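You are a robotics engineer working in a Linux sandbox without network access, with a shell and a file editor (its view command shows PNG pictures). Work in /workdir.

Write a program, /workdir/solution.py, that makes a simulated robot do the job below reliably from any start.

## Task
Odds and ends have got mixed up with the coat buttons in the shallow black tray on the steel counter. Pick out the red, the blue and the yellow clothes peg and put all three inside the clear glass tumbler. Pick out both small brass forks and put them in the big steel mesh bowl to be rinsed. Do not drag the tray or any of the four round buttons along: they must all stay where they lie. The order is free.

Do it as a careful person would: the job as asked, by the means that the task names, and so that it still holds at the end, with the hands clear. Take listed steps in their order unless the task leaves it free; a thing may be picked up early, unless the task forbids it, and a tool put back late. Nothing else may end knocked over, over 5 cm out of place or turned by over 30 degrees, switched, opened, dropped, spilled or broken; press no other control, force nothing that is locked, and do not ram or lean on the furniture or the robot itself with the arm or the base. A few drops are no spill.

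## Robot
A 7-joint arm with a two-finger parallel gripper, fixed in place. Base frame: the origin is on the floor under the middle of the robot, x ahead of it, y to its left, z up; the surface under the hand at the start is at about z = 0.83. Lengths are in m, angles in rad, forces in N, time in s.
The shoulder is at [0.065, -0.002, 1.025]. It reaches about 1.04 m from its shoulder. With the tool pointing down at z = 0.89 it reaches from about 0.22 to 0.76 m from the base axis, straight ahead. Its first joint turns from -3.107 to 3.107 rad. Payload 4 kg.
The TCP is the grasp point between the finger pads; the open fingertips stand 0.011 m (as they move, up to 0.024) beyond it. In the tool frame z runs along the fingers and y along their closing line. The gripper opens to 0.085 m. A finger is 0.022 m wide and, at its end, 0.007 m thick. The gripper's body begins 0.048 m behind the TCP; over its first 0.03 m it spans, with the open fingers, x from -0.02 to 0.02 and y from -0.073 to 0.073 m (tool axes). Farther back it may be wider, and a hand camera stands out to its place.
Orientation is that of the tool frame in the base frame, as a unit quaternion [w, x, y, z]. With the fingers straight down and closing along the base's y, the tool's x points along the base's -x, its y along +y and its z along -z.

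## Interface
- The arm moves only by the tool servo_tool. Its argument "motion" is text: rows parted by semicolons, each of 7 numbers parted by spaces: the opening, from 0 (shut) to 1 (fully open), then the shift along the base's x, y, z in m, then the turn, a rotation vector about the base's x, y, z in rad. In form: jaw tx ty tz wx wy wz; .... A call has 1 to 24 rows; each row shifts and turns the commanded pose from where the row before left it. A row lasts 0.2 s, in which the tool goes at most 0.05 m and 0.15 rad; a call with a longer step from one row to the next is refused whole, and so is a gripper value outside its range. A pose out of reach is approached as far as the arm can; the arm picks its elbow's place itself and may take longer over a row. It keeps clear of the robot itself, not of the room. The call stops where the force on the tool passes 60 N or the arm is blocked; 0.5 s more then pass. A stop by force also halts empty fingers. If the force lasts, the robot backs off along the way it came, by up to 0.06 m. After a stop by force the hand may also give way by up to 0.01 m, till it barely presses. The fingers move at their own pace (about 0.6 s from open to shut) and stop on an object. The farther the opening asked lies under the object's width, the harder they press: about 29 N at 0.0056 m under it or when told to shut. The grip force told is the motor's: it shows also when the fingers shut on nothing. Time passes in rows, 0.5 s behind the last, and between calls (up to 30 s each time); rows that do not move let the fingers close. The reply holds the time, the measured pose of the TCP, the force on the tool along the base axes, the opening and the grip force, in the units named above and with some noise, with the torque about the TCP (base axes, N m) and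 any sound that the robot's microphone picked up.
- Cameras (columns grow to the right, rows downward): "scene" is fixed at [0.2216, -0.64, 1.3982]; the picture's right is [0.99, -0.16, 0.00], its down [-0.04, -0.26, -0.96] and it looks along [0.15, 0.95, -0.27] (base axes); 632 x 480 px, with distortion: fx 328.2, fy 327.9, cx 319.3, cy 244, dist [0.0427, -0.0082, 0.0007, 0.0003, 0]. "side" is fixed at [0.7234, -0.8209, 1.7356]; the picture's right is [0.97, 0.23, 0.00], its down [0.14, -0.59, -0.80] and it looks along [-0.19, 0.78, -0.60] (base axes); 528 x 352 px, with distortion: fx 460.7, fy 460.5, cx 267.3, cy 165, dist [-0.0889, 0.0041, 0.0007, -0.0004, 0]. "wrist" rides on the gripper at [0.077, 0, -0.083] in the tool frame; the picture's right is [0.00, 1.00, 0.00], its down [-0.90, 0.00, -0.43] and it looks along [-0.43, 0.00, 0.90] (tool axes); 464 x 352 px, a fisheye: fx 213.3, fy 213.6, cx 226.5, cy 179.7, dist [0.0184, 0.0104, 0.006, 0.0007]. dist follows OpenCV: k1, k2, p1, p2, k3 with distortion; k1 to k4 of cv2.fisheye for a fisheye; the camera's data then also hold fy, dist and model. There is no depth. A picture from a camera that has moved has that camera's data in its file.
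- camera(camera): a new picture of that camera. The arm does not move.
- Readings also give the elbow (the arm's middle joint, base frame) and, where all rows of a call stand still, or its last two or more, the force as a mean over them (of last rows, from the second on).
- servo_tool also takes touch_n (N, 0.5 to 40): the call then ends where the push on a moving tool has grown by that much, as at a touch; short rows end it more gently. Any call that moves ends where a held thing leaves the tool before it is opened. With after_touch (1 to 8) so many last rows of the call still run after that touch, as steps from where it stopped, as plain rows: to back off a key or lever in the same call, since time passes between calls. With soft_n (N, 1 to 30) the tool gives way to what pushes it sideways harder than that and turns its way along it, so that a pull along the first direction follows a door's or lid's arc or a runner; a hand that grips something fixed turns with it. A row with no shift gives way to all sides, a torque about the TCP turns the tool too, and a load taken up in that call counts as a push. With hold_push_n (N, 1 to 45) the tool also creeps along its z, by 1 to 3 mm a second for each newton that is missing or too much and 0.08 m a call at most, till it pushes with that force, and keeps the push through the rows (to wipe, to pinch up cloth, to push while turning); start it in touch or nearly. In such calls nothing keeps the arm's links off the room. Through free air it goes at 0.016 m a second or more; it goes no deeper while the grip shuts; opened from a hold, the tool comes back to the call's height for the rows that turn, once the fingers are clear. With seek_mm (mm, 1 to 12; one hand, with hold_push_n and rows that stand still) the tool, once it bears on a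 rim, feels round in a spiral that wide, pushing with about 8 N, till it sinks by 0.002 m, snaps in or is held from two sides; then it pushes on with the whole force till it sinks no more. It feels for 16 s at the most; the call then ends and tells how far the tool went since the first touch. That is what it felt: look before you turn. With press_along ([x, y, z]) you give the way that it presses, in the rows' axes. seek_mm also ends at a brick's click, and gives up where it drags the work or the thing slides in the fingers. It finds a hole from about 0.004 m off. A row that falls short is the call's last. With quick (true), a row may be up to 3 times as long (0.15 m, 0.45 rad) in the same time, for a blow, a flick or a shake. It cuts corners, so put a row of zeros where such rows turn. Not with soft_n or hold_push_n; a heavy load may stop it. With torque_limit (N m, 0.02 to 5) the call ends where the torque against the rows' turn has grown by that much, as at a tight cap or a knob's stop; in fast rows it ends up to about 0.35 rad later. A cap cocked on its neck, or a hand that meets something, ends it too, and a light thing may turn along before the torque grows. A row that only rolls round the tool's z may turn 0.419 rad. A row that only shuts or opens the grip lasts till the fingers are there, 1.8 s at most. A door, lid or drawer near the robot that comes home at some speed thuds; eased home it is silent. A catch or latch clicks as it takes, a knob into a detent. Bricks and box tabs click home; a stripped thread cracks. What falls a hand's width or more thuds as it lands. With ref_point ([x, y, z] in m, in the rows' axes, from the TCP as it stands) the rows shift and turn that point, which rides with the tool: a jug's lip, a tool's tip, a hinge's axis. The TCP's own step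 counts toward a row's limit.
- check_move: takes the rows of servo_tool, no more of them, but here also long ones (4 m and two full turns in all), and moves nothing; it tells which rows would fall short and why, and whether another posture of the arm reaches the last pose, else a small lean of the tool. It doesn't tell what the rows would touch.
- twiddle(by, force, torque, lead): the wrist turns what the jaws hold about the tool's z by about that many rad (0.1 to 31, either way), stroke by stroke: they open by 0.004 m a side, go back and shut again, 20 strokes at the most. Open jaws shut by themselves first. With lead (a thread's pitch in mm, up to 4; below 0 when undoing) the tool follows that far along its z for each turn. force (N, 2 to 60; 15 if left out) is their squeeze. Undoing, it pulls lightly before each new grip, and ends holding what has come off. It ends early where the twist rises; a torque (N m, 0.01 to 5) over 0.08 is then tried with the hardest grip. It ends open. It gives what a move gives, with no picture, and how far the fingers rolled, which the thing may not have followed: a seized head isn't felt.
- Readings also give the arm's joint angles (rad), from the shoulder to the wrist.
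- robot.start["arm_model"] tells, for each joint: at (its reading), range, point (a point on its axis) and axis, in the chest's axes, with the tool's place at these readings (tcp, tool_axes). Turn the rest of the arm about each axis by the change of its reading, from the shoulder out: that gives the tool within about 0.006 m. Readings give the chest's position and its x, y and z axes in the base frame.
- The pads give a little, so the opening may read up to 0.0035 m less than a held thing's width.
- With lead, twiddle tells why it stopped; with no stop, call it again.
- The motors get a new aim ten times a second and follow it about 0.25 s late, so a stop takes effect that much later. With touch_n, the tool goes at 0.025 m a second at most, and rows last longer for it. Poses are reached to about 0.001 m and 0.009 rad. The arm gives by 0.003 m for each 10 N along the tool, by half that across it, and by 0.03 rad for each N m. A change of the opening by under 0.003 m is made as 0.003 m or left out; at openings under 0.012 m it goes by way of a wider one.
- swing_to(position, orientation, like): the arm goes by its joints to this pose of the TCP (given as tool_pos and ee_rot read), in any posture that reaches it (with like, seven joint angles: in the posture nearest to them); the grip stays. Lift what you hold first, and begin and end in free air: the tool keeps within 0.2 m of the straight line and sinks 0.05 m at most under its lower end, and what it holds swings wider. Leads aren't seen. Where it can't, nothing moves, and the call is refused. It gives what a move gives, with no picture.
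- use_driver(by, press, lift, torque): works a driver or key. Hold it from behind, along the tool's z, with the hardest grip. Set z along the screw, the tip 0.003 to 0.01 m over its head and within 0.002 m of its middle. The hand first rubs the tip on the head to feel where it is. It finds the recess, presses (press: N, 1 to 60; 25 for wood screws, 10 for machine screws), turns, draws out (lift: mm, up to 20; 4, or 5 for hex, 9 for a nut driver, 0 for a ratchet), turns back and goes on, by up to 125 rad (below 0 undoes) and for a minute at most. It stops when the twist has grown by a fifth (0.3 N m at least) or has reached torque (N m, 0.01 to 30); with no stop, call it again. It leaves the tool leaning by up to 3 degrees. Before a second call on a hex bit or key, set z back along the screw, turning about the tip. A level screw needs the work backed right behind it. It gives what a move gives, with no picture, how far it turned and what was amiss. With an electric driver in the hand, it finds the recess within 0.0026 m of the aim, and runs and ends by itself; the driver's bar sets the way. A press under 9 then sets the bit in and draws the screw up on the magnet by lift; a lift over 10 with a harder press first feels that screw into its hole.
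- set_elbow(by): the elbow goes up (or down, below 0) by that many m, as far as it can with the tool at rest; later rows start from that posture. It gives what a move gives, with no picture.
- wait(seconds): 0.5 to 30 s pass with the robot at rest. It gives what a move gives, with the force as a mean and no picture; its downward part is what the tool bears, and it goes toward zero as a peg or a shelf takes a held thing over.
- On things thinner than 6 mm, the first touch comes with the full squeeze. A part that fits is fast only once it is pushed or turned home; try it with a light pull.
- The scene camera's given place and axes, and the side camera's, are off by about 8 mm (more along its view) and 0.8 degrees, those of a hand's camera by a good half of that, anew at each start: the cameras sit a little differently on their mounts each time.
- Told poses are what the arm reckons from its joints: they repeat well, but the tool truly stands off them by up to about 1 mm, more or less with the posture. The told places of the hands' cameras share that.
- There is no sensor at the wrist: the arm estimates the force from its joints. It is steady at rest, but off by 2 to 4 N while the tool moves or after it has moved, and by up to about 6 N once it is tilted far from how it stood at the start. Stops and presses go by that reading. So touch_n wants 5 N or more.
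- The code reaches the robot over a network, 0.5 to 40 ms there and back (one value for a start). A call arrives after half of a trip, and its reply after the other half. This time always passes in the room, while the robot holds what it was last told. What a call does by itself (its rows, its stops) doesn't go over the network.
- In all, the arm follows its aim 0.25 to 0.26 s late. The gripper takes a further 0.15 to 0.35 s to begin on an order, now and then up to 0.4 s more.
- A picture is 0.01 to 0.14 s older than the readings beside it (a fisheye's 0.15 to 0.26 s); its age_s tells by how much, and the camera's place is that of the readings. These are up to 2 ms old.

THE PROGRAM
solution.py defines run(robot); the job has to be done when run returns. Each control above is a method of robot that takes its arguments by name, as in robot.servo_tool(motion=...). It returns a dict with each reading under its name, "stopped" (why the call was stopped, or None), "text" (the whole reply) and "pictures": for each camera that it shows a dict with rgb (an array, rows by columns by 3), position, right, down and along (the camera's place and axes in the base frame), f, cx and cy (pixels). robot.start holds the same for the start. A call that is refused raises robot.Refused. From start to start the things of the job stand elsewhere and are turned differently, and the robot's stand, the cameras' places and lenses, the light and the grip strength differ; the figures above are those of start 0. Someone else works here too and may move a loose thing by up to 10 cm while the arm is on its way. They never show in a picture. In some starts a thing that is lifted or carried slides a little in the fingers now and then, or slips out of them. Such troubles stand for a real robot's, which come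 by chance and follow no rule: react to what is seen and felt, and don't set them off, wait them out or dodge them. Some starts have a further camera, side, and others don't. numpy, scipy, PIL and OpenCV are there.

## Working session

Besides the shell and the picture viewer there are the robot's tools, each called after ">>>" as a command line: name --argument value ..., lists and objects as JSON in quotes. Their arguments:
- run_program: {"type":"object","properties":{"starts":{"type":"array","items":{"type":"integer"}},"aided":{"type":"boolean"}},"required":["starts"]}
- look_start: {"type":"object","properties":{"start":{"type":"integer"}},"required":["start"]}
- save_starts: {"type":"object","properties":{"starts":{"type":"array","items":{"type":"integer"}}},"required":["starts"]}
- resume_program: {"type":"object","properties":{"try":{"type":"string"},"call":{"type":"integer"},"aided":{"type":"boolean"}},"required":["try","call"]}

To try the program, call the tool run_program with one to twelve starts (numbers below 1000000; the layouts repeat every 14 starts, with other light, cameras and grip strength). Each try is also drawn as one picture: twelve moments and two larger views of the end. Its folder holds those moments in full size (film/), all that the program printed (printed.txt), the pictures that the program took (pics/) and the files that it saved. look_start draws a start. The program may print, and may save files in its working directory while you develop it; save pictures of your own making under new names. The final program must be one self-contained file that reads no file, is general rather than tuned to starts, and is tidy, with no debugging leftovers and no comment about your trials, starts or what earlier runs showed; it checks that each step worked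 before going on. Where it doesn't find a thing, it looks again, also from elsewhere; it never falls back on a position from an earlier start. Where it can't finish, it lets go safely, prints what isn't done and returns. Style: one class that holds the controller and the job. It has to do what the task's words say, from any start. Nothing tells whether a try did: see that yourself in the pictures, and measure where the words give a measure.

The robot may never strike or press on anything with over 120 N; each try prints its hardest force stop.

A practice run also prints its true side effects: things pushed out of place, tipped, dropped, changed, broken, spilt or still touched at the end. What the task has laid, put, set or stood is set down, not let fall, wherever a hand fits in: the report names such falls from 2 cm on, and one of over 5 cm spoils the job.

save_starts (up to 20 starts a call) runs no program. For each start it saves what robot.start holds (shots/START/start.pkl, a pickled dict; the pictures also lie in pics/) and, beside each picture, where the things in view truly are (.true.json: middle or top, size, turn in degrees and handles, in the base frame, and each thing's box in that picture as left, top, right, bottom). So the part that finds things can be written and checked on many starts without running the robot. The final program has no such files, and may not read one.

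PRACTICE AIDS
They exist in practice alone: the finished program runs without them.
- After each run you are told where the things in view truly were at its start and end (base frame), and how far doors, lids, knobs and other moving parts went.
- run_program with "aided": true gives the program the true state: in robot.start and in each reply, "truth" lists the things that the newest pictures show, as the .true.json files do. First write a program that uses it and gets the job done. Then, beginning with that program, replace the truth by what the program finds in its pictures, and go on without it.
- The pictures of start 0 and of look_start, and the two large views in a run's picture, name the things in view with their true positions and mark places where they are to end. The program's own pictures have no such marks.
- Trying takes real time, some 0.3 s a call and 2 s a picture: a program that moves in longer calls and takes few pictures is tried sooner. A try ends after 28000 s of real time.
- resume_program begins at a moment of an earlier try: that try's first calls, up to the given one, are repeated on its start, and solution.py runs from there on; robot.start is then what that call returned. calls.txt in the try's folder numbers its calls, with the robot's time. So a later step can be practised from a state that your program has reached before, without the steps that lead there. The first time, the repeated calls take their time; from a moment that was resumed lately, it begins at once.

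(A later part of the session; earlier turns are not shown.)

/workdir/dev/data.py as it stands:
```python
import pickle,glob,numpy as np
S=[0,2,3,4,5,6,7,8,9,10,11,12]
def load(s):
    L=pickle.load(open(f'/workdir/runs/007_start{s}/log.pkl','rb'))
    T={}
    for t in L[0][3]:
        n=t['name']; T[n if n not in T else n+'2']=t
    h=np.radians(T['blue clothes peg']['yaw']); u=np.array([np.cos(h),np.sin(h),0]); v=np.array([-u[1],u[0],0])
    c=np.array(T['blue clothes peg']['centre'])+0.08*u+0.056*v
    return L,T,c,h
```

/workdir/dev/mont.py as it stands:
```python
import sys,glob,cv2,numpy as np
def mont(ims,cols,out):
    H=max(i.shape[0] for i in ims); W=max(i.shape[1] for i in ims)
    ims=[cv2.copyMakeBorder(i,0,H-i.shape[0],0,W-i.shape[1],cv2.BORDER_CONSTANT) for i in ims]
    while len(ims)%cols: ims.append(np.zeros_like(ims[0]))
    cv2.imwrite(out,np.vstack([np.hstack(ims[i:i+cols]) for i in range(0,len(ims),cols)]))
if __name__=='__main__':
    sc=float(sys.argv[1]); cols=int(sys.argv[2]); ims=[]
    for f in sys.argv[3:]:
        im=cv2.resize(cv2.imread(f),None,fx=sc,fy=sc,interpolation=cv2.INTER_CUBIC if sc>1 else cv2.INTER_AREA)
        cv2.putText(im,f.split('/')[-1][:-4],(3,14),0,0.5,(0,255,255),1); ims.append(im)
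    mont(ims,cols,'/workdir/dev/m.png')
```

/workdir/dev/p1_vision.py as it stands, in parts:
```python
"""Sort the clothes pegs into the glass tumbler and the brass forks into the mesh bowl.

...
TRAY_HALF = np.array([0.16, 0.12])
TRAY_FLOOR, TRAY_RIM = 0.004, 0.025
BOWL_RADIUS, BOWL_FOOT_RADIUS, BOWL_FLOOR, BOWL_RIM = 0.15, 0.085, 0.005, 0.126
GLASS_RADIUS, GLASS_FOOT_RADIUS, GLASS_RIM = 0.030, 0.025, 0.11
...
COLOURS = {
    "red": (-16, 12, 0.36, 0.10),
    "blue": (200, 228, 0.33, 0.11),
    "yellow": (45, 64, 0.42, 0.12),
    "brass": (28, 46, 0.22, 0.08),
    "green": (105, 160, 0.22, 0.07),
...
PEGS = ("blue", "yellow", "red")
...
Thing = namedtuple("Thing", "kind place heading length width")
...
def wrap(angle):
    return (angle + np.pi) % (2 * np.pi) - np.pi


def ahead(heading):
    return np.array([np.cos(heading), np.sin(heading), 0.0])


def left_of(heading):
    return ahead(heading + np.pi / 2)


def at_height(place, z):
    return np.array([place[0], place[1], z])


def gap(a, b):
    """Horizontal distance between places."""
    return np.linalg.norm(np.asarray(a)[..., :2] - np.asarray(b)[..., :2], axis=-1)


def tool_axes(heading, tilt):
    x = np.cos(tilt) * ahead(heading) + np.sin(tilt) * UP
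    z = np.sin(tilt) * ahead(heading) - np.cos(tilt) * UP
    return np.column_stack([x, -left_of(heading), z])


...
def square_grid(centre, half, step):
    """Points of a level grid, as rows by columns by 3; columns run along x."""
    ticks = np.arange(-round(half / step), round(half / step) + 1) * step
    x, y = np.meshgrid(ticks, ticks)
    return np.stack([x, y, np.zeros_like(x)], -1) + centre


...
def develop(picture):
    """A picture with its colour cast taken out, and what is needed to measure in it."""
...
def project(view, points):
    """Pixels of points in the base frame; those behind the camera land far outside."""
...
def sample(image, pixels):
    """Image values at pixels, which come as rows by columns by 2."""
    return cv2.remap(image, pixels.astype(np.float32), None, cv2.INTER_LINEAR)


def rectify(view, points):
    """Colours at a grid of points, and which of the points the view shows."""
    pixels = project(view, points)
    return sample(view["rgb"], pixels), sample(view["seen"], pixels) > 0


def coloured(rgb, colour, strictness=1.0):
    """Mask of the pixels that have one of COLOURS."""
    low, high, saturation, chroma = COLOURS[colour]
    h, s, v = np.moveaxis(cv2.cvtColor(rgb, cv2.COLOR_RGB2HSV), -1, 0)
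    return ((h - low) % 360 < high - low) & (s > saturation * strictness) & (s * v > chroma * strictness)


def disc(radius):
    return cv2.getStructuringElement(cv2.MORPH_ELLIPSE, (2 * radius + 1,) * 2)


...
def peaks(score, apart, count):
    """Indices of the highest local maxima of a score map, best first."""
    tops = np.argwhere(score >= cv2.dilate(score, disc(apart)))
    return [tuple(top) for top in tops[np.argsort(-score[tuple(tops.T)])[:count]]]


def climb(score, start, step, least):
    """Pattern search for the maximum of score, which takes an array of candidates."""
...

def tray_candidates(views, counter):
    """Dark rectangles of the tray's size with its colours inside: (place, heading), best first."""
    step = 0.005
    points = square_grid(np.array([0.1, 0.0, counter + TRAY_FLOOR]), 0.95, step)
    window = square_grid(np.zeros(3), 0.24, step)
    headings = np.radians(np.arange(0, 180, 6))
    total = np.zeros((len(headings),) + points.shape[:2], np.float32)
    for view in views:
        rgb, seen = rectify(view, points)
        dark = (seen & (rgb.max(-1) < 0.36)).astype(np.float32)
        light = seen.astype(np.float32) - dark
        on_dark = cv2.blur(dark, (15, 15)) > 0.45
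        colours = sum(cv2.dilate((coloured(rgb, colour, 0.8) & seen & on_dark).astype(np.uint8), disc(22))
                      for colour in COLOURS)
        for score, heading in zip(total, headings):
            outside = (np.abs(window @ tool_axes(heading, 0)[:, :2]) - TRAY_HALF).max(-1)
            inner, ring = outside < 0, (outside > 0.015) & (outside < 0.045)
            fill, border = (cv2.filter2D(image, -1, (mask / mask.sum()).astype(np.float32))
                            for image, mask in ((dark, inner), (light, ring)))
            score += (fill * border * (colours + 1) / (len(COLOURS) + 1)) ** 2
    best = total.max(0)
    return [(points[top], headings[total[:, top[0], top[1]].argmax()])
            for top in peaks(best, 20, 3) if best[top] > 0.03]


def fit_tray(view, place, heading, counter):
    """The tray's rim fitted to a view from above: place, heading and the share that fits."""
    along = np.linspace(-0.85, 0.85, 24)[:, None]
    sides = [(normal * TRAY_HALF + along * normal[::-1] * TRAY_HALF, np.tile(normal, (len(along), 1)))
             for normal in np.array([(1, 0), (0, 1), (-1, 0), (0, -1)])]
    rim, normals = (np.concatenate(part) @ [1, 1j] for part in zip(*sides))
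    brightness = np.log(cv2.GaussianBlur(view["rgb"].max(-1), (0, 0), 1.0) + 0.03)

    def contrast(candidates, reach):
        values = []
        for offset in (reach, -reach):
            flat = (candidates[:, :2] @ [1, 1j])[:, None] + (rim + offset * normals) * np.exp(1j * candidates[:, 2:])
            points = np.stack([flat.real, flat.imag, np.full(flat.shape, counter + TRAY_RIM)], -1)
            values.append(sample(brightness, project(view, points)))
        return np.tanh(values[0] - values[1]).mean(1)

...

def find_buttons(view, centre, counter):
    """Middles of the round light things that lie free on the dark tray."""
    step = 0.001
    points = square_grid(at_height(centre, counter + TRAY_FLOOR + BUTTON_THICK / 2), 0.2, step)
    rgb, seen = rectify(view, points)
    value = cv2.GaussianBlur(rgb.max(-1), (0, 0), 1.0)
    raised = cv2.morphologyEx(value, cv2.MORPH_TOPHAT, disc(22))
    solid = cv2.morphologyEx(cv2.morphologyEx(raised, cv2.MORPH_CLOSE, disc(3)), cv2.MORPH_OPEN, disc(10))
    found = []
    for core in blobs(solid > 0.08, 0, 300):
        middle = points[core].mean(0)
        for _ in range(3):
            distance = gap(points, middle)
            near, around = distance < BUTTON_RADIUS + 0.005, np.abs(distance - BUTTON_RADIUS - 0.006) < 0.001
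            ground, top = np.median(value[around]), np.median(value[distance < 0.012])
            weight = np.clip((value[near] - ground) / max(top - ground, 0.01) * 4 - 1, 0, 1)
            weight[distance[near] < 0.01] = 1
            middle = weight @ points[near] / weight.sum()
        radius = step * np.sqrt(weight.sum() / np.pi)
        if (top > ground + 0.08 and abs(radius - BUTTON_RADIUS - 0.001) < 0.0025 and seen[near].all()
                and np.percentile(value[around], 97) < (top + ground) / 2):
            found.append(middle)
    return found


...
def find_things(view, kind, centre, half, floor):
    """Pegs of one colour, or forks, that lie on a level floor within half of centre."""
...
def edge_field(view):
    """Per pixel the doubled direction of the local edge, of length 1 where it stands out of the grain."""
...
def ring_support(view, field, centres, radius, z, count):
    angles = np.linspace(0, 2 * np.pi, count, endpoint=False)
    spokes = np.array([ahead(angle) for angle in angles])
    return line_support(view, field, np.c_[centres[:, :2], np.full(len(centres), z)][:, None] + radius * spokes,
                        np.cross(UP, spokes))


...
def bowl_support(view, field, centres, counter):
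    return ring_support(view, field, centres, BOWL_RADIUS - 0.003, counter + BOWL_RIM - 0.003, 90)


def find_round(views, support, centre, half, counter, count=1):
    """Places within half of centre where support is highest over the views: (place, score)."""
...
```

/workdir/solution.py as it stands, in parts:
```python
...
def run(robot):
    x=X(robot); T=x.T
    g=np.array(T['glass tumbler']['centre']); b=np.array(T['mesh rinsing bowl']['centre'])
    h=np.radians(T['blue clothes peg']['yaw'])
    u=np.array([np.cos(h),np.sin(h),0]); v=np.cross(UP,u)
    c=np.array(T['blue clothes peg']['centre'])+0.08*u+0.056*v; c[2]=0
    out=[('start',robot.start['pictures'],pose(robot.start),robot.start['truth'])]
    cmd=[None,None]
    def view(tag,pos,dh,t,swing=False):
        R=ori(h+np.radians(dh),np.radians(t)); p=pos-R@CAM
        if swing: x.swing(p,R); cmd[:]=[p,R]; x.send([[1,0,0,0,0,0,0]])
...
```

View /workdir/dev/m.png

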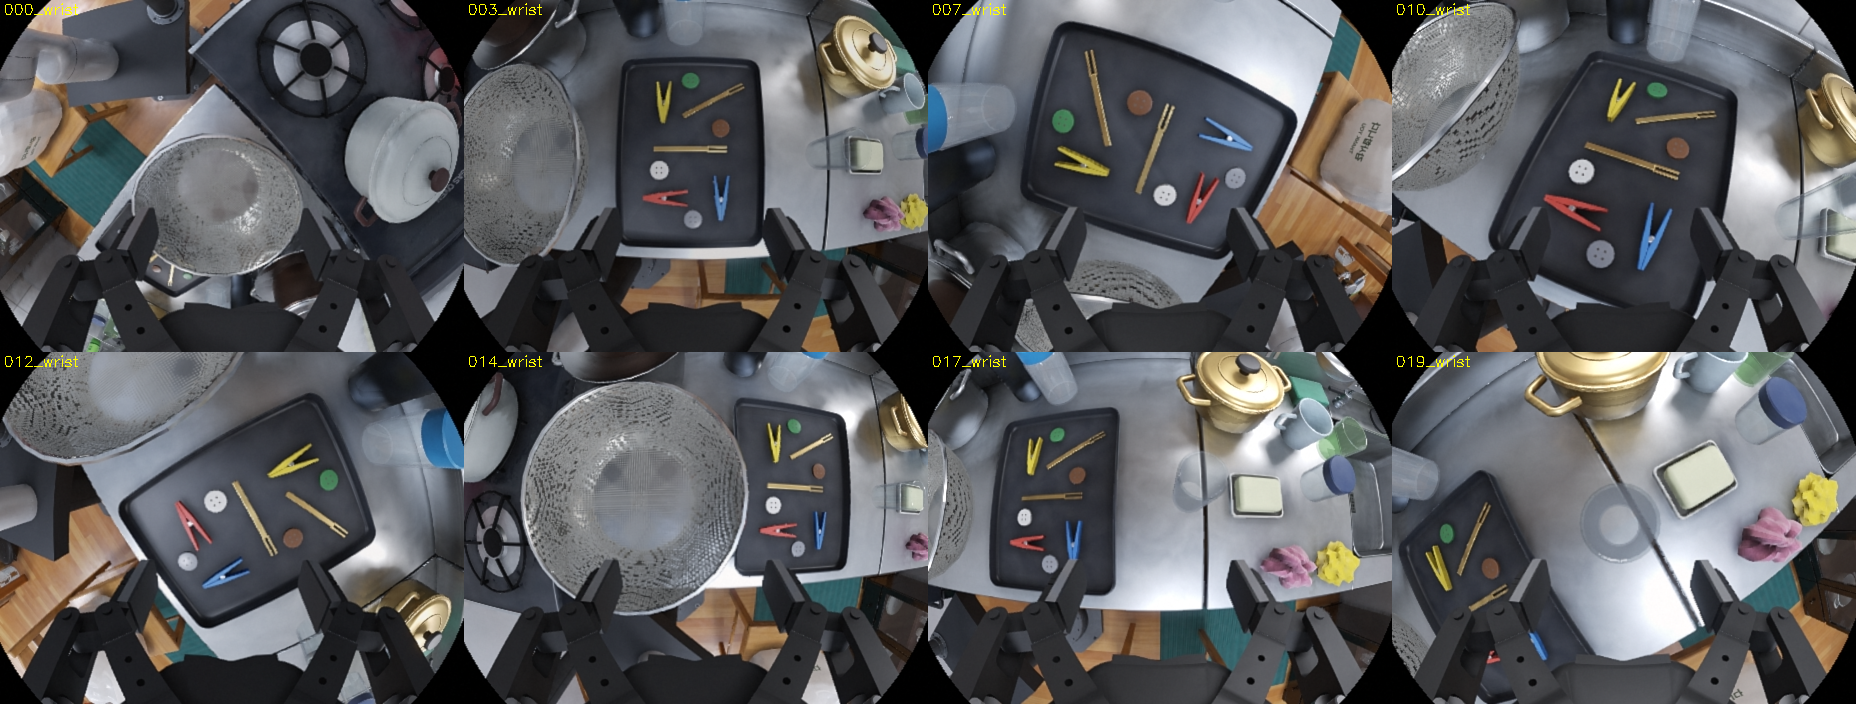

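View /workdir/start0/pics/000_scene.png

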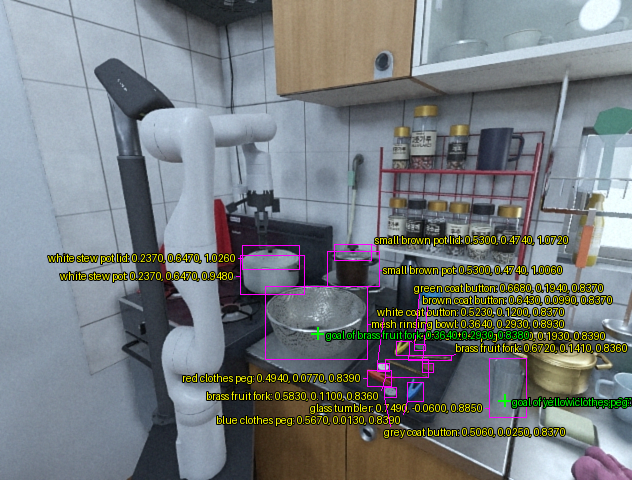

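```bash
cd /workdir/dev && cat > t7.py <<'EOF'
from p1_vision import *
import pickle,json,time,glob
np.set_printoptions(precision=3,suppress=True,linewidth=200)
for s in range(20):
    st=pickle.load(open(f'/workdir/shots/{s}/start.pkl','rb'))
    T={t['name']:t for t in json.load(open(f'/workdir/shots/{s}/pics/000_scene.true.json'))['things']}
    h=np.radians(T['blue clothes peg']['yaw']); u=ahead(h); v=left_of(h)
    c=np.array(T['blue clothes peg']['centre'])+0.08*u+0.056*v
    out=[]
    for cams in (['scene'],[k for k in st['pictures'] if k!='wrist']):
        t0=time.time()
        cand=tray_candidates([develop(st['pictures'][k]) for k in cams],0.83)
        out.append([('%d %d'%(gap(p,c)*1000,np.degrees(wrap(2*(hh-h))/2))) for p,hh in cand])
    print(s,list(st['pictures']),out,'%.1f'%(time.time()-t0))
EOF
python3 t7.py
```

```text
0 ['scene', 'wrist', 'side'] [['50 -81', '932 57', '716 51'], ['50 -69', '390 74', '883 45']] 0.9
1 ['scene', 'wrist', 'side'] [['53 81'], ['71 -69', '859 81', '367 69']] 0.9
2 ['scene', 'wrist', 'side'] [['70 -69', '673 57', '440 3'], ['64 -69', '424 9', '485 57']] 0.9
3 ['scene', 'wrist', 'side'] [['11 0', '435 84', '564 0'], ['5 0', '196 -6', '435 84']] 1.0
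4 ['scene', 'wrist', 'side'] [['7 0', '200 6', '191 12'], ['7 0', '200 6', '598 -84']] 0.9
5 ['scene', 'wrist', 'side'] [['88 -81', '58 81', '673 32'], ['52 81', '511 21', '673 32']] 0.9
6 ['scene', 'wrist', 'side'] [['61 -77', '466 -83'], ['51 -72', '393 5', '485 48']] 0.9
7 ['scene', 'wrist', 'side'] [['78 -81', '74 81'], ['25 3', '853 45', '378 81']] 0.9
8 ['scene', 'wrist', 'side'] [['22 0', '375 84', '410 -83'], ['49 -65', '388 18', '378 84']] 0.9
9 ['scene', 'wrist', 'side'] [['46 -65', '639 72', '967 72'], ['47 -65', '536 59', '412 0']] 1.0
10 ['scene', 'wrist', 'side'] [['8 -2', '175 -9', '223 -87'], ['7 -2', '175 -9', '223 -87']] 0.9
11 ['scene', 'wrist', 'side'] [['53 -81', '768 45', '394 14'], ['23 -2', '391 14', '400 -39']] 1.0
12 ['scene', 'wrist', 'side'] [['67 -74', '667 45', '450 9'], ['62 -69', '370 81', '455 9']] 0.9
13 ['scene', 'wrist', 'side'] [['77 -81', '800 57', '455 3'], ['77 -81', '597 81', '641 87']] 0.9
14 ['scene', 'wrist', 'side'] [['41 -87', '763 57', '958 45'], ['7 3', '770 57', '955 51']] 0.9
15 ['scene', 'wrist', 'side'] [['50 -81', '433 -87', '430 3'], ['11 3', '415 -81', '433 -87']] 0.9
16 ['scene', 'wrist', 'side'] [['9 -2', '214 87', '206 81'], ['5 3', '214 87', '673 87']] 0.9
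17 ['scene', 'wrist', 'side'] [['11 -6', '358 72', '425 -77'], ['11 5', '399 18', '500 72']] 0.9
18 ['scene', 'wrist', 'side'] [['15 6', '185 6', '351 -90'], ['15 6', '351 -90', '453 78']] 0.9
19 ['scene', 'wrist', 'side'] [['67 -69', '460 45', '398 57'], ['54 -63', '460 51', '376 63']] 0.9
```

```bash
cd /workdir/dev && cat > t8.py <<'EOF'
from p1_vision import *
from data import *
import pickle,time
np.set_printoptions(precision=1,suppress=True,linewidth=200)
cal=pickle.load(open('cal.pkl','rb'))
for s in S:
    L,T,c,h=load(s); V=cal[s]
    line=[]
    for tag in ('over','c1','c3'):
      txt=''
      for kind in PEGS+('brass',):
        th=find_things(V[tag],kind,c,0.2,0.834)
        for t in th:
            if kind=='brass':
                tt=min([T['brass fruit fork'],T['brass fruit fork2']],key=lambda a:gap(a['centre'],t.place)); hh=np.radians(tt['yaw']); p=np.array(tt['centre']); da=wrap(2*(t.heading-hh))/2
            else:
                tt=T[kind+' clothes peg']; hh=np.radians(tt['yaw']); p=np.array(tt['centre'])+0.006*left_of(hh); da=wrap(t.heading-hh)
            d=(t.place-p)*1000
            txt+=' %s(%.1f %.1f %.0f L%d W%d)'%(kind[:2],d@ahead(hh),d@left_of(hh),np.degrees(da),t.length*1000,t.width*1000)
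        if len(th)!=(2 if kind=='brass' else 1): txt+=' !!'+kind
      print(s,tag,txt)
EOF
python3 t8.py
```

```text
0 over  bl(-1.2 0.6 -1 L74 W25) ye(1.2 1.3 0 L72 W26) re(-2.3 0.3 -0 L72 W25) br(-0.1 0.6 -0 L120 W11) br(0.5 0.9 -0 L120 W11)
0 c1  bl(-1.3 2.4 -1 L73 W24) ye(2.2 1.8 -0 L74 W28) re(-2.3 -0.6 -0 L74 W26) br(-0.5 0.3 -0 L120 W11) br(-0.0 1.0 -1 L121 W11)
0 c3  bl(-1.7 -0.0 -0 L74 W27) ye(1.8 1.0 -0 L74 W25) re(-0.7 1.1 2 L71 W24) br(0.2 0.2 -0 L120 W12) br(0.7 0.8 -0 L121 W12)
2 over  bl(-1.0 -0.4 -0 L71 W26) ye(-2.0 -0.2 -1 L72 W27) re(-0.9 -1.0 -0 L70 W25) br(-0.5 -1.4 0 L119 W13) br(-0.8 -1.9 -0 L120 W12)
2 c1  bl(-2.0 1.1 0 L72 W24) ye(-1.3 0.4 0 L74 W28) re(-1.5 -1.6 0 L73 W27) br(-0.5 -1.8 -0 L119 W12) br(-1.1 -1.7 -0 L120 W12)
2 c3  bl(-2.0 -1.4 0 L72 W27) ye(-0.9 -1.4 -1 L73 W25) re(0.4 0.7 1 L69 W24) br(0.6 -1.2 -0 L118 W13) br(-0.1 -2.0 -0 L119 W13)
3 over  bl(-0.5 0.6 -1 L72 W26) ye(-1.6 0.7 1 L72 W27) re(-0.5 -0.3 0 L70 W26) br(-2.3 -1.0 0 L117 W11) br(-1.0 -1.3 0 L117 W12)
3 c1  bl(-0.1 2.0 1 L71 W24) ye(-1.6 1.1 1 L74 W28) re(-0.5 -0.3 0 L72 W26) br(-2.6 -0.7 0 L119 W12) br(-2.0 -1.0 0 L117 W12)
3 c3  bl(-0.0 0.2 0 L71 W27) ye(-1.0 -0.1 -0 L71 W26) re(0.1 1.4 1 L68 W24) br(-1.9 -0.8 0 L118 W12) br(-0.5 -0.6 0 L118 W12)
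4 over  bl(-2.0 0.8 -0 L74 W27) ye(-1.4 0.8 -1 L73 W26) re(-1.5 -1.0 1 L71 W26) br(-1.0 -1.5 -0 L119 W13) br(-1.2 -1.0 -0 L118 W12)
4 c1  bl(-1.9 1.7 1 L74 W26) ye(-0.6 0.6 -1 L74 W28) re(-2.3 -1.7 0 L74 W27) br(-1.0 -1.1 -0 L119 W11) br(-1.4 -1.1 -0 L119 W11)
4 c3  bl(-2.0 0.6 -0 L73 W28) ye(-1.0 0.9 -0 L74 W26) re(-1.0 -0.3 -0 L70 W24) br(-1.2 -1.5 0 L119 W12) br(-1.5 -0.6 0 L120 W14)
5 over  bl(0.7 0.0 -1 L73 W27) ye(2.6 2.6 -0 L74 W26) re(-2.9 0.9 -0 L72 W26) br(-1.9 1.5 0 L120 W12) br(0.6 3.0 0 L121 W12)
5 c1  bl(0.6 1.2 1 L73 W24) ye(3.9 3.2 1 L75 W29) re(-3.3 -0.3 0 L74 W26) br(-1.9 1.6 0 L122 W11) br(0.9 3.2 0 L121 W12)
5 c3  bl(-0.1 -1.1 1 L74 W28) ye(3.6 2.1 -0 L74 W26) re(-1.5 2.1 2 L70 W24) br(-1.2 1.9 0 L120 W12) br(1.3 3.4 0 L122 W13)
6 over  bl(-1.3 0.2 -1 L73 W26) ye(-0.4 1.4 1 L73 W26) re(-2.2 -1.0 -1 L72 W25) br(-1.2 0.6 -0 L120 W11) br(-1.4 -0.2 -0 L120 W12)
6 c1  bl(-1.1 0.8 -0 L73 W25) ye(1.0 1.3 -0 L74 W28) re(-2.0 -1.5 0 L74 W26) br(-0.6 0.7 0 L120 W11) br(-1.2 -0.3 -0 L120 W11)
6 c3  bl(-1.5 -0.6 1 L73 W27) ye(0.8 1.0 -0 L74 W25) re(-1.6 0.0 1 L70 W23) br(0.2 0.8 0 L121 W12) br(-1.1 -0.1 0 L120 W12)
7 over  bl(-0.1 1.4 2 L74 W26) ye(0.5 1.6 0 L72 W26) re(-1.1 0.5 -1 L71 W26) br(-0.5 0.5 0 L119 W12) br(-0.4 0.6 0 L120 W11)
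7 c1  bl(-1.0 3.0 0 L72 W25) ye(1.3 1.2 0 L74 W28) re(-2.7 0.1 -1 L74 W26) br(-0.8 0.5 -1 L120 W11) br(0.0 -0.0 -0 L120 W11)
7 c3  bl(-0.8 0.1 -1 L73 W27) ye(0.6 1.2 -0 L74 W25) re(-0.7 1.5 2 L69 W23) br(-0.5 0.4 0 L119 W12) br(0.1 0.7 0 L121 W12)
8 over  bl(-0.4 1.0 -1 L73 W26) ye(0.5 2.3 0 L72 W26) re(-2.5 0.1 -0 L72 W26) br(-0.8 1.6 0 L120 W12) br(-1.5 0.3 0 L119 W10)
8 c1  bl(0.4 1.1 1 L72 W25) ye(1.5 1.6 -0 L74 W28) re(-2.4 -0.5 -0 L74 W26) br(122.7 -197.0 -3 L137 W12) br(-0.3 1.5 0 L121 W11) br(-1.5 0.5 0 L120 W11) !!brass
8 c3  bl(-0.0 0.6 0 L73 W28) ye(1.8 1.5 -0 L74 W25) re(-1.9 1.4 1 L70 W24) br(-0.7 1.9 0 L122 W13) br(-2.0 0.9 0 L119 W12)
9 over  bl(-0.5 -0.4 0 L73 W26) ye(-0.5 -0.2 -0 L73 W25) re(-0.4 0.2 1 L71 W25) br(-0.3 -0.2 -0 L119 W11) br(-0.0 -0.2 0 L119 W11)
9 c1  bl(0.0 0.9 0 L72 W24) ye(-0.9 0.3 -1 L72 W27) re(-0.0 -0.4 0 L73 W26) br(0.1 -0.4 0 L120 W11) br(0.0 -0.0 0 L120 W11)
9 c3  bl(-0.5 -1.6 0 L73 W27) ye(0.7 -1.0 -0 L73 W25) re(0.7 1.8 2 L69 W24) br(0.7 -0.1 -0 L121 W13) br(0.5 0.3 -0 L119 W12)
10 over  bl(-1.9 -2.1 -0 L74 W27) ye(1.5 1.1 2 L71 W26) re(-0.4 -1.0 1 L71 W25) br(-0.1 -0.5 0 L120 W12) br(0.9 0.6 0 L121 W12)
10 c1  bl(-1.6 -0.6 1 L74 W25) ye(1.0 1.3 -1 L74 W28) re(-1.8 -2.5 1 L75 W26) br(-0.2 -0.3 1 L121 W11) br(1.2 0.7 0 L121 W11)
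10 c3  bl(-2.4 -2.6 -0 L74 W27) ye(0.8 0.5 -0 L74 W25) re(-0.1 -0.6 -0 L70 W24) br(0.2 -0.5 0 L120 W12) br(1.2 0.6 0 L122 W12)
11 over  bl(-0.5 0.9 0 L72 W26) ye(-0.5 1.6 1 L72 W25) re(-1.4 0.1 -2 L72 W24) br(-1.6 0.6 0 L118 W10) br(-0.6 0.5 -0 L119 W11)
11 c1  bl(1.2 3.3 2 L72 W24) ye(1.6 1.7 -0 L74 W28) re(-1.9 0.1 0 L74 W26) br(-0.8 0.9 -0 L120 W11) br(-0.3 1.1 -0 L121 W11)
11 c3  bl(-0.9 0.8 0 L72 W27) ye(0.5 1.4 -1 L72 W24) re(-1.6 1.5 1 L70 W24) br(-1.4 0.7 -0 L119 W11) br(-0.8 1.0 -0 L119 W11)
12 over  bl(-1.3 0.8 0 L72 W27) ye(-1.6 1.2 1 L73 W26) re(-1.2 -0.7 0 L71 W26) br(-0.8 -1.1 -0 L120 W12) br(-1.2 -1.2 0 L119 W11)
12 c1  bl(-2.1 1.7 1 L73 W25) ye(-1.7 1.1 0 L74 W28) re(-1.3 -1.9 -0 L74 W26) br(0.2 -1.4 -0 L119 W11) br(-1.5 -1.6 0 L120 W11)
12 c3  bl(-1.7 -0.6 0 L72 W27) ye(-0.9 0.3 0 L74 W26) re(0.3 0.1 1 L70 W24) br(0.2 -1.1 0 L119 W12) br(-0.6 -1.3 0 L120 W12)
```

```bash
cd /workdir/dev && cat > t9.py <<'EOF'
import p1_vision as P
from p1_vision import *
from data import *
import pickle,time
np.set_printoptions(precision=1,suppress=True,linewidth=200)
cal=pickle.load(open('cal.pkl','rb'))
def truth(L,tag,name):
    T={}
    for t,p,po,tr in L:
        for a in tr: T[a['name']]=a
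        if t==tag: return np.array(T[name]['centre'])
# radii
acc={}
for s in S:
    if s==10: continue
    L,T,c,h=load(s); V=cal[s]
    g=truth(L,'top','glass tumbler')
    for tag in ('top','side'):
        f=edge_field(V[tag]); pts=square_grid(g,0.004,0.001).reshape(-1,3)
        for z in (0.94,0.84,0.831):
            acc.setdefault((tag,z),[]).append([ring_support(V[tag],f,pts,r,z,40).max() for r in np.arange(0.018,0.035,0.001)])
print(np.arange(18,35))
for k,v in acc.items(): print(k,(np.mean(v,0)*100).round().astype(int))
for s in S:
    L,T,c,h=load(s); V=cal[s]
    u,v=ahead(h),left_of(h)
    g=truth(L,'side','glass tumbler'); g2=truth(L,'top','glass tumbler'); b=np.array(T['mesh rinsing bowl']['centre'])
    t0=time.time()
    a=find_round([V[k] for k in ('over','side')],glass_support,c-0.25*v,0.2,0.83,2)
    t1=time.time()
    a2=find_round([V['top']],glass_support,g,0.12,0.83,2)
    a3=find_round([V['bowl'],V['over']],bowl_support,c+0.25*v,0.2,0.83,2)
    f=lambda a,g:' '.join('%s %.2f'%((p-g)[:2]*1000,q) for p,q in a)
    print(s,f(a,g),'| top',f(a2,g2),'| bowl',f(a3,b),'%.1f'%(t1-t0))
EOF
python3 t9.py
```

```text
[18 19 20 21 22 23 24 25 26 27 28 29 30 31 32 33 34]
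('top', 0.94) [33 27 26 29 29 29 29 30 35 43 47 47 46 43 35 28 25 21]
('top', 0.84) [29 35 39 45 54 63 69 71 67 58 41 34 30 26 23 20 18 17]
('top', 0.831) [26 31 36 41 47 56 65 70 71 67 57 41 34 30 27 23 20 18]
('side', 0.94) [ 3  4  6  9 11 15 20 23 25 28 32 35 35 33 29 25 23 21]
('side', 0.84) [28 32 36 41 46 48 49 47 44 40 34 30 27 25 23 22 20 18]
('side', 0.831) [25 29 34 39 44 47 49 49 47 43 38 33 28 25 22 20 18 16]
0 [-0.8 -0.1] 0.29 [ 182.7 -149.1] 0.24 | top [-1.5  2. ] 0.61 [102.5  34. ] 0.31 | bowl [7.2 1.4] 0.39 [ 243.7 -199.6] 0.14 0.3
2 [ 1.7 -0.1] 0.26 [ 186.2 -181.1] 0.21 | top [-1.  -0.5] 0.55 [109.5 -49.5] 0.27 | bowl [ 1.2 -2.6] 0.42 [ 242.2 -197.6] 0.13 0.2
3 [2. 1.] 0.30 [ 240.5 -216.5] 0.24 | top [-1.  1.] 0.52 [-70.  24.] 0.18 | bowl [-0.  -3.5] 0.47 [ -22.5 -221.5] 0.10 0.3
4 [-1.  -0.5] 0.33 [233.5 262.5] 0.22 | top [-2.  -0.5] 0.46 [ 32.  -56.5] 0.21 | bowl [ 0.5 -1. ] 0.41 [166.  -22.5] 0.09 0.3
5 [0.2 2.9] 0.27 [298.2 -91.6] 0.17 | top [0.5 3. ] 0.48 [-44.5 -83. ] 0.19 | bowl [8.7 4.4] 0.29 [ 238.2 -194.1] 0.14 0.3
6 [1. 3.] 0.34 [ 213.5 -214. ] 0.23 | top [-1.5  2. ] 0.55 [-115.5  -24. ] 0.14 | bowl [ 4. -4.] 0.38 [ 28. -56.] 0.11 0.3
7 [-0.3  2.4] 0.29 [240.7 -68.1] 0.20 | top [0. 1.] 0.53 [113.   64.5] 0.24 | bowl [ 4.7 -1.6] 0.40 [ 244.2 -202.6] 0.15 0.3
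8 [ 258.5 -183. ] 0.23 [0.5 2.5] 0.21 | top [1. 0.] 0.41 [ 83.  -36.5] 0.22 | bowl [ 5.  -3.5] 0.35 [ -15.  -164.5] 0.10 0.2
9 [-0.5  1. ] 0.24 [  86.5 -184. ] 0.24 | top [ 1.  -0.5] 0.46 [ 37.  -88.5] 0.29 | bowl [ 4.5 -6. ] 0.39 [ -21.5 -221.5] 0.09 0.3
10 [-0.8 -1.1] 0.34 [272.2 -75.6] 0.20 | top [-18.5 -15. ] 0.38 [-170. -116.] 0.22 | bowl [ 7.7 -3.1] 0.33 [ 245.2 -201.1] 0.15 0.3
11 [-2.8  0.4] 0.41 [ 233.2 -152.6] 0.24 | top [-0.5  2.5] 0.70 [ 99.  -59.5] 0.20 | bowl [ 7.2 -0.6] 0.38 [ 245.7 -201.6] 0.14 0.3
12 [-2.3 -0.6] 0.26 [246.7 -37.6] 0.24 | top [-1.5 -0.5] 0.51 [125.5  46.5] 0.26 | bowl [ 0.7 -2.1] 0.40 [ 243.2 -199.6] 0.13 0.3
```

```bash
cd /workdir && python3 dev/mont.py 1 4 runs/006_start1/pics/0{06,08,12,14,19,22,25,35,38,45,48,51}_wrist.png
```

```text
(no output)
```

View /workdir/dev/m.png

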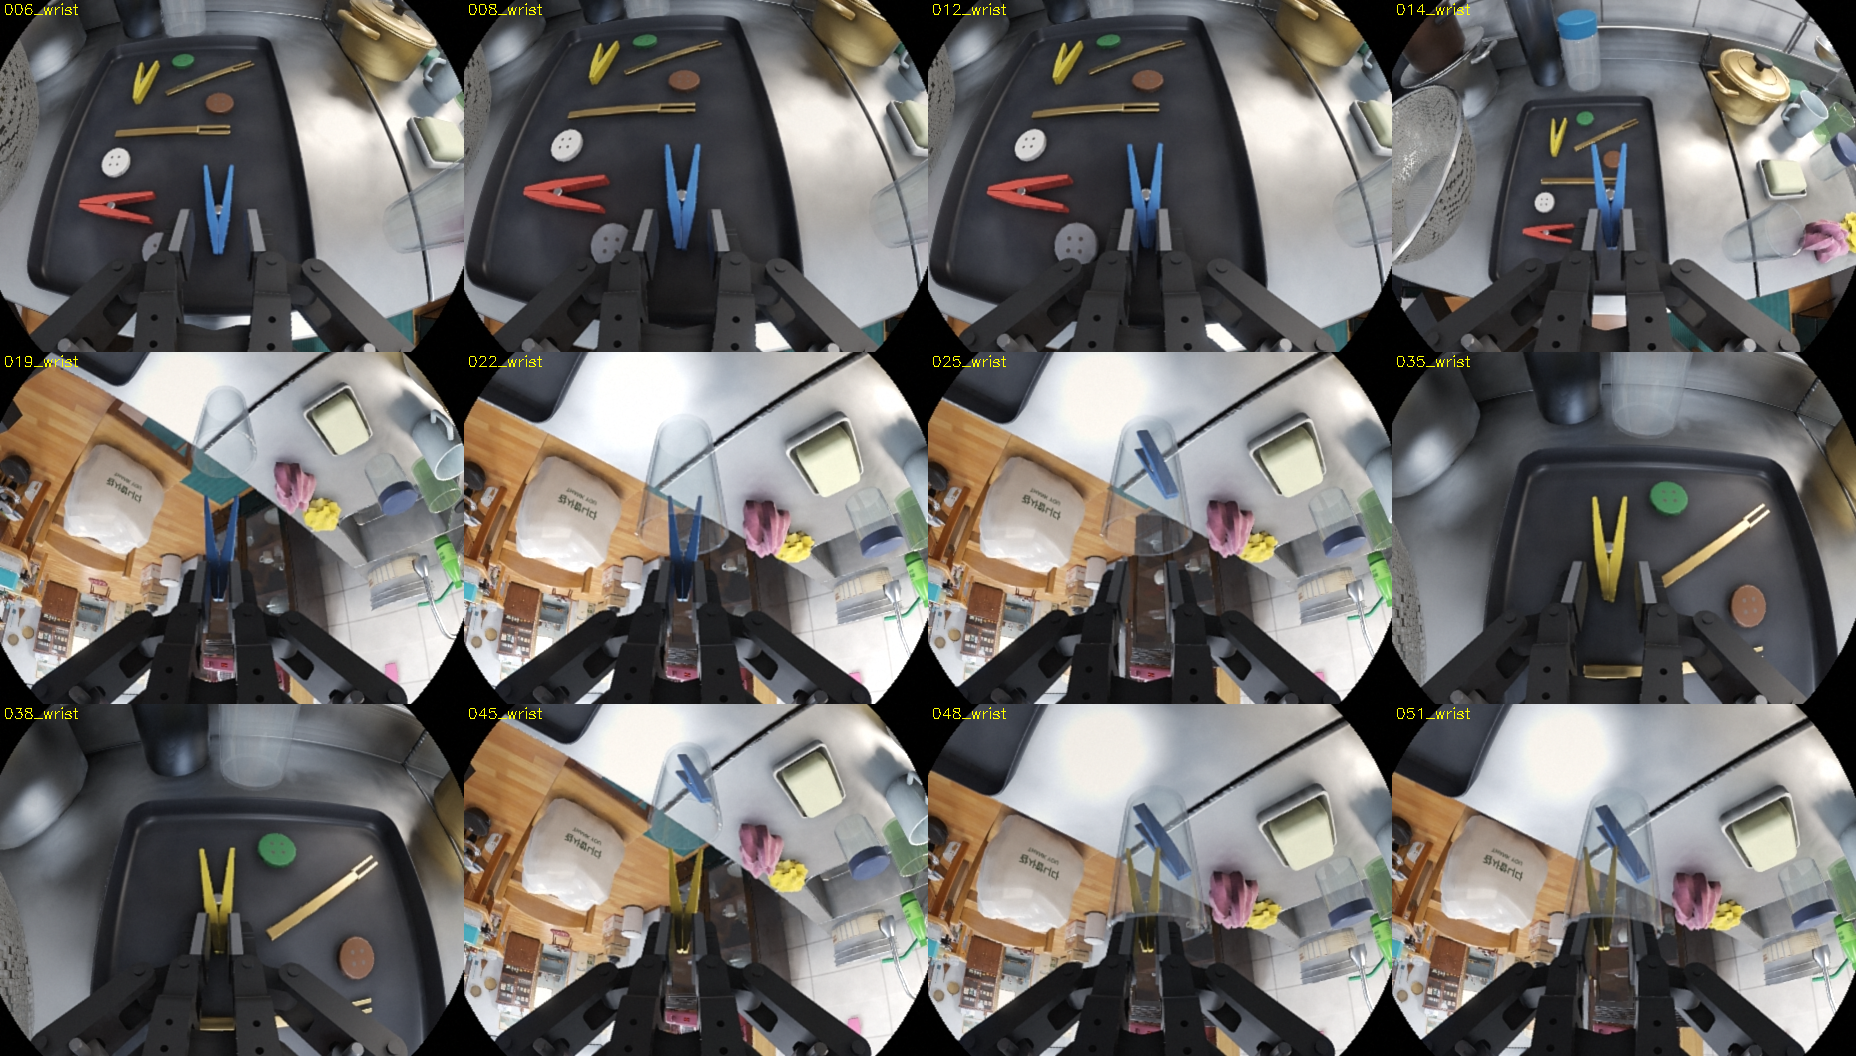

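```bash
cd /workdir/dev && python3 - <<'EOF'
import re
s=open('p1_vision.py').read()
a=s.index('def tray_candidates'); b=s.index('def find_buttons')
new='''def tray_candidates(views, centre, half, counter):
    """Dark rectangles of the tray's size with its colours inside: (place, heading), best first."""
    step = 0.005
    points = square_grid(at_height(centre, counter + TRAY_FLOOR), half, step)
    window = square_grid(np.zeros(3), 0.24, step)
    headings = np.radians(np.arange(0, 180, 6))
    total = np.zeros((len(headings),) + points.shape[:2], np.float32)
    for view in views:
        rgb, seen = rectify(view, points)
        dark = (seen & (rgb.max(-1) < 0.38)).astype(np.float32)
        light = seen.astype(np.float32) - dark
        on_dark = cv2.blur(dark, (15, 15)) > 0.45
        colours = sum(cv2.dilate((coloured(rgb, colour, 0.8) & seen & on_dark).astype(np.uint8), disc(22))
                      for colour in COLOURS)
        for score, heading in zip(total, headings):
            outside = (np.abs(window @ tool_axes(heading, 0)[:, :2]) - TRAY_HALF).max(-1)
            inner, ring = outside < 0, (outside > 0.015) & (outside < 0.045)
            fill, border = (cv2.filter2D(image, -1, (mask / mask.sum()).astype(np.float32))
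                            for image, mask in ((dark, inner), (light, ring)))
            score += (fill * border * (colours + 1) / (len(COLOURS) + 1)) ** 2
    best = total.max(0)
    return [(points[top], headings[total[:, top[0], top[1]].argmax()])
            for top in peaks(best, 20, 3) if best[top] > 0.03]


def fit_tray(views, place, heading, counter):
    """The tray with its rim fitted to views from above, and how well the rim shows."""
    along = np.linspace(-0.85, 0.85, 24)[:, None]
    sides = [(normal * TRAY_HALF + along * normal[::-1] * TRAY_HALF, np.tile(normal, (len(along), 1)))
             for normal in np.array([(1, 0), (0, 1), (-1, 0), (0, -1)])]
    rim, normals = (np.concatenate(part) @ [1, 1j] for part in zip(*sides))
    images = [np.dstack([np.log(cv2.GaussianBlur(view["rgb"].max(-1), (0, 0), 1.0) + 0.03), view["seen"]])
              for view in views]

    def contrast(candidates, reach):
        middles, turns = (candidates[:, :2] @ [1, 1j])[:, None], np.exp(1j * candidates[:, 2:])
        flat = middles + np.stack([rim + reach * normals, rim - reach * normals])[:, None] * turns
        points = np.stack([flat.real, flat.imag, np.full(flat.shape, counter + TRAY_RIM)], -1)
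        steps = []
        for view, image in zip(views, images):
            outer, inner = (sample(image, pixels) for pixels in project(view, points))
            steps.append(np.tanh(outer[..., 0] - inner[..., 0]) * outer[..., 1] * inner[..., 1])
        return np.mean(steps, axis=(0, 2))

    best = [place[0], place[1], heading]
    for reach, step in ((0.02, 0.008), (0.008, 0.004), (0.003, 0.002)):
        best, quality = climb(lambda candidates: contrast(candidates, reach), best, [step, step, 5 * step], step / 4)
    inwards = best[2] if ahead(best[2])[:2] @ best[:2] > 0 else best[2] + np.pi
    return Thing("tray", at_height(best, counter), wrap(inwards), *(2 * TRAY_HALF)), quality


'''
s=s[:a]+new+s[b:]
open('p1_vision.py','w').write(s)
EOF
cat > t10.py <<'EOF'
import p1_vision as P
from p1_vision import *
from data import *
import pickle,time
np.set_printoptions(precision=1,suppress=True,linewidth=200)
cal=pickle.load(open('cal.pkl','rb'))
acc=[]
for s in S:
    L,T,c,h=load(s); V=cal[s]
    txt=''
    for tags in (['over'],['bowl'],['side'],['over','c1','c2','c3']):
        vs=[V[k] for k in tags]
        cand=tray_candidates(vs,c+[0.05,-0.06,0],0.4,0.83)
        t,q=fit_tray(vs,*cand[0],0.83)
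        d=(t.place-c)*1000
        txt+=' | %d (%.0f %.0f %.1f) %.2f'%(gap(cand[0][0],c)*1000,d@ahead(h),d@left_of(h),np.degrees(wrap(t.heading-h)),q)
    qs=[fit_tray([V['over']],p,hh,0.83)[1] for p,hh in cand[1:]]
    print(s,txt,np.round(qs,2)*100)
    b=np.array(T['mesh rinsing bowl']['centre']); f=edge_field(V['bowl']); pts=square_grid(b,0.003,0.001).reshape(-1,3)
    acc.append([ring_support(V['bowl'],f,pts,r,0.953,90).max() for r in np.arange(0.138,0.156,0.001)])
print(np.arange(138,156)); print((np.mean(acc,0)*100).round().astype(int))
EOF
python3 t10.py
```

```text
0  | 11 (0 1 -0.4) 0.64 | 10 (-0 4 -0.4) 0.48 | 20 (2 1 -0.6) 0.48 | 11 (0 1 -0.4) 0.59 [5.]
2  | 42 (35 43 -89.0) 0.31 | 7 (0 6 -0.0) 0.36 | 26 (2 0 0.3) 0.45 | 11 (1 1 0.9) 0.42 [4.]
3  | 44 (59 31 -71.2) 0.11 | 5 (-4 10 0.4) 0.34 | 36 (3 -3 0.7) 0.36 | 15 (4 4 0.9) 0.37 []
4  | 42 (60 30 -71.7) 0.10 | 11 (-2 5 -0.6) 0.39 | 31 (1 -1 0.2) 0.37 | 15 (1 2 0.4) 0.43 [5.]
5  | 47 (40 43 -89.0) 0.32 | 15 (2 3 0.4) 0.44 | 20 (1 2 0.1) 0.46 | 11 (2 1 0.4) 0.57 [4.]
6  | 10 (0 1 -0.1) 0.61 | 11 (-1 4 0.1) 0.48 | 18 (1 0 0.1) 0.47 | 15 (0 1 0.0) 0.57 [2.]
7  | 14 (1 2 0.0) 0.58 | 15 (1 4 0.3) 0.48 | 18 (2 -0 0.6) 0.41 | 11 (1 2 0.1) 0.53 [5.]
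8  | 50 (38 44 -90.0) 0.32 | 11 (2 6 0.0) 0.47 | 20 (1 0 0.3) 0.46 | 47 (39 44 -90.0) 0.29 [1.]
9  | 42 (60 29 -71.5) 0.11 | 11 (0 5 0.4) 0.42 | 20 (2 -2 0.0) 0.42 | 44 (52 42 -86.0) 0.17 []
10  | 46 (39 41 -89.9) 0.32 | 15 (1 2 0.7) 0.49 | 43 (65 -20 -76.2) 0.10 | 11 (-0 -0 0.4) 0.58 [5. 4.]
11  | 15 (1 2 -0.4) 0.64 | 10 (1 5 -0.2) 0.51 | 20 (0 0 -0.0) 0.49 | 11 (0 2 -0.0) 0.58 [5.]
12  | 14 (0 2 0.0) 0.52 | 11 (-1 7 0.6) 0.40 | 43 (16 30 -54.4) 0.08 | 11 (-0 2 0.4) 0.47 [5.]
[138 139 140 141 142 143 144 145 146 147 148 149 150 151 152 153 154 155]
[ 8  8 10 12 16 20 25 30 36 43 50 57 63 69 72 75 77 77]
```

```bash
cd /workdir/dev && python3 - <<'EOF'
s=open('p1_vision.py').read()
a=s.index('def tray_candidates'); b=s.index('def find_buttons')
new='''def tray_candidates(views, counter):
    """Places of dark patches of the tray's size with its colours inside, best first."""
    step = 0.005
    points = square_grid(np.array([0.1, 0.0, counter + TRAY_FLOOR]), 0.95, step)
    radius = gap(square_grid(np.zeros(3), 0.24, step), np.zeros(3))
    inner, ring = radius < TRAY_HALF[1], np.abs(radius - TRAY_HALF[0] - 0.04) < 0.02
    score = np.zeros(points.shape[:2], np.float32)
    for view in views:
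        rgb, seen = rectify(view, points)
        dark = (seen & (rgb.max(-1) < 0.38)).astype(np.float32)
        on_dark = seen & (cv2.blur(dark, (15, 15)) > 0.45)
        colours = sum(cv2.dilate((coloured(rgb, colour, 0.8) & on_dark).astype(np.uint8), disc(22))
                      for colour in COLOURS)
        fill, border = (cv2.filter2D(image, -1, (mask / mask.sum()).astype(np.float32))
                        for image, mask in ((dark, inner), (seen - dark, ring)))
        score += (fill * border * (colours + 1) / (len(COLOURS) + 1)) ** 2
    return [points[top] for top in peaks(score, 30, 3) if score[top] > 0.02]


def fit_tray(views, centre, counter):
    """The tray near centre, by its rim in views from above, and how well that rim shows."""
    along = np.linspace(-0.85, 0.85, 16)[:, None]
    sides = [(normal * TRAY_HALF + along * normal[::-1] * TRAY_HALF, np.tile(normal, (len(along), 1)))
             for normal in np.array([(1, 0), (0, 1), (-1, 0), (0, -1)])]
    rim, normals = (np.concatenate(part) @ [1, 1j] for part in zip(*sides))
    images = [np.dstack([np.log(cv2.GaussianBlur(view["rgb"].max(-1), (0, 0), 1.0) + 0.03), view["seen"]])
              for view in views]

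    def contrast(candidates, reach):
        middles, turns = (candidates[:, :2] @ [1, 1j])[:, None], np.exp(1j * candidates[:, 2:])
        flat = middles + np.stack([rim + reach * normals, rim - reach * normals])[:, None] * turns
        points = np.stack([flat.real, flat.imag, np.full(flat.shape, counter + TRAY_RIM)], -1)
        steps = []
        for view, image in zip(views, images):
            outer, inner = (sample(image, pixels) for pixels in project(view, points))
            steps.append(np.tanh(outer[..., 0] - inner[..., 0]) * outer[..., 1] * inner[..., 1])
        return np.mean(steps, axis=(0, 2))

    places = square_grid(centre, 0.12, 0.012).reshape(-1, 3)
    rough = np.concatenate([at_height(places, heading) for heading in np.radians(np.arange(0, 180, 6))])
    fits = []
    for best in rough[np.argsort(-contrast(rough, 0.012))[:6]]:
        for reach in (0.008, 0.003):
            best, quality = climb(lambda poses: contrast(poses, reach), best, [0.003, 0.003, 0.02], 0.001)
        fits.append((best, quality))
    best, quality = max(fits, key=lambda fit: fit[1])
    inwards = best[2] if ahead(best[2])[:2] @ best[:2] > 0 else best[2] + np.pi
    return Thing("tray", at_height(best, counter), wrap(inwards), *(2 * TRAY_HALF)), quality


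'''
s=s[:a]+new+s[b:]
s=s.replace('''def at_height(place, z):
    return np.array([place[0], place[1], z])
''','''def at_height(places, z):
    flat = np.asarray(places, float)[..., :2]
    return np.concatenate([flat, np.full_like(flat[..., :1], z)], -1)
''')
s=s.replace("BOWL_RADIUS - 0.003, counter + BOWL_RIM - 0.003","BOWL_RADIUS, counter + BOWL_RIM").replace("BOWL_RIM = 0.15,","BOWL_RIM = 0.152,")
open('p1_vision.py','w').write(s)
EOF
cat > t10.py <<'EOF'
import p1_vision as P
from p1_vision import *
from data import *
import pickle,time,json
np.set_printoptions(precision=1,suppress=True,linewidth=200)
cal=pickle.load(open('cal.pkl','rb'))
for s in S:
    L,T,c,h=load(s); V=cal[s]
    txt=''
    for tags in (['over'],['bowl'],['side'],['over','c1','c2','c3']):
        vs=[V[k] for k in tags]; t0=time.time()
        t,q=fit_tray(vs,c+[0.05,-0.07,0],0.83)
        d=(t.place-c)*1000
        txt+=' | (%.0f %.0f %.1f) %.2f'%(d@ahead(h),d@left_of(h),np.degrees(wrap(t.heading-h)),q)
    print(s,txt,'%.1f'%(time.time()-t0),'false %.2f'%fit_tray([V['bowl']],c+0.45*left_of(h),0.83)[1])
for s in range(20):
    st=pickle.load(open(f'/workdir/shots/{s}/start.pkl','rb'))
    T={t['name']:t for t in json.load(open(f'/workdir/shots/{s}/pics/000_scene.true.json'))['things']}
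    h=np.radians(T['blue clothes peg']['yaw']); u=ahead(h); v=left_of(h)
    c=np.array(T['blue clothes peg']['centre'])+0.08*u+0.056*v
    out=[]
    for cams in (['scene'],[k for k in st['pictures'] if k!='wrist']):
        cand=tray_candidates([develop(st['pictures'][k]) for k in cams],0.83)
        out.append([int(gap(p,c)*1000) for p in cand])
    print(s,out)
EOF
python3 t10.py
```

```text
0  | (0 2 -0.4) 0.64 | (-0 4 -0.4) 0.48 | (2 1 -0.4) 0.49 | (0 1 -0.1) 0.58 0.5 false 0.16
2  | (1 1 -0.1) 0.47 | (-0 6 0.4) 0.36 | (2 -0 0.4) 0.45 | (1 1 1.0) 0.42 0.5 false 0.13
3  | (3 4 -0.0) 0.44 | (-5 10 0.8) 0.34 | (4 -3 1.1) 0.36 | (4 4 0.3) 0.37 0.5 false 0.13
4  | (1 2 0.3) 0.48 | (-2 5 -0.3) 0.39 | (1 -1 -0.3) 0.37 | (1 2 0.6) 0.43 0.5 false 0.13
5  | (2 2 0.1) 0.63 | (2 3 0.4) 0.44 | (1 2 0.4) 0.47 | (2 2 0.4) 0.57 0.5 false 0.13
6  | (-0 1 0.0) 0.61 | (-0 4 0.0) 0.49 | (1 -0 0.3) 0.47 | (-0 1 0.0) 0.57 0.5 false 0.15
7  | (1 2 0.1) 0.57 | (2 4 0.1) 0.48 | (2 -1 0.7) 0.42 | (1 2 0.1) 0.52 0.5 false 0.13
8  | (1 2 -0.0) 0.59 | (2 5 0.0) 0.48 | (1 -0 0.3) 0.46 | (1 2 0.3) 0.53 0.5 false 0.15
9  | (1 1 -0.6) 0.52 | (-0 5 0.3) 0.43 | (1 -2 0.0) 0.42 | (1 -0 0.0) 0.47 0.5 false 0.14
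10  | (0 -1 0.4) 0.62 | (1 3 0.2) 0.50 | (-2 -1 0.1) 0.47 | (-0 0 0.4) 0.58 0.5 false 0.15
11  | (0 2 -0.2) 0.64 | (1 5 0.4) 0.52 | (0 1 -0.2) 0.50 | (1 2 0.1) 0.58 0.5 false 0.17
12  | (-0 2 -0.1) 0.52 | (-1 6 0.2) 0.41 | (0 -1 0.4) 0.41 | (0 2 0.4) 0.47 0.5 false 0.13
0 [[43, 958, 654], [43, 961, 419]]
1 [[50, 807, 491], [50, 855, 365]]
2 [[46, 702, 987], [73, 875, 492]]
3 [[5, 414, 618], [11, 390, 381]]
4 [[11, 205, 641], [20, 436, 662]]
5 [[88, 625, 676], [62, 625, 676]]
6 [[60, 448, 1025], [49, 443, 506]]
7 [[70, 1122, 415], [30, 382, 711]]
8 [[21, 511, 401], [32, 406, 382]]
9 [[58, 654, 994], [50, 658, 535]]
10 [[12, 214, 1644], [12, 482, 1644]]
11 [[55, 772, 428], [36, 402, 390]]
12 [[58, 672, 408], [47, 404, 672]]
13 [[73, 781, 1006], [77, 850, 640]]
14 [[26, 753, 964], [1, 770, 398]]
15 [[51, 193, 358], [25, 415, 358]]
16 [[10, 214, 694], [19, 694, 541]]
17 [[34, 379, 410], [20, 399, 498]]
18 [[11, 431, 424], [10, 424, 431]]
19 [[63, 459, 948], [35, 452, 533]]
```

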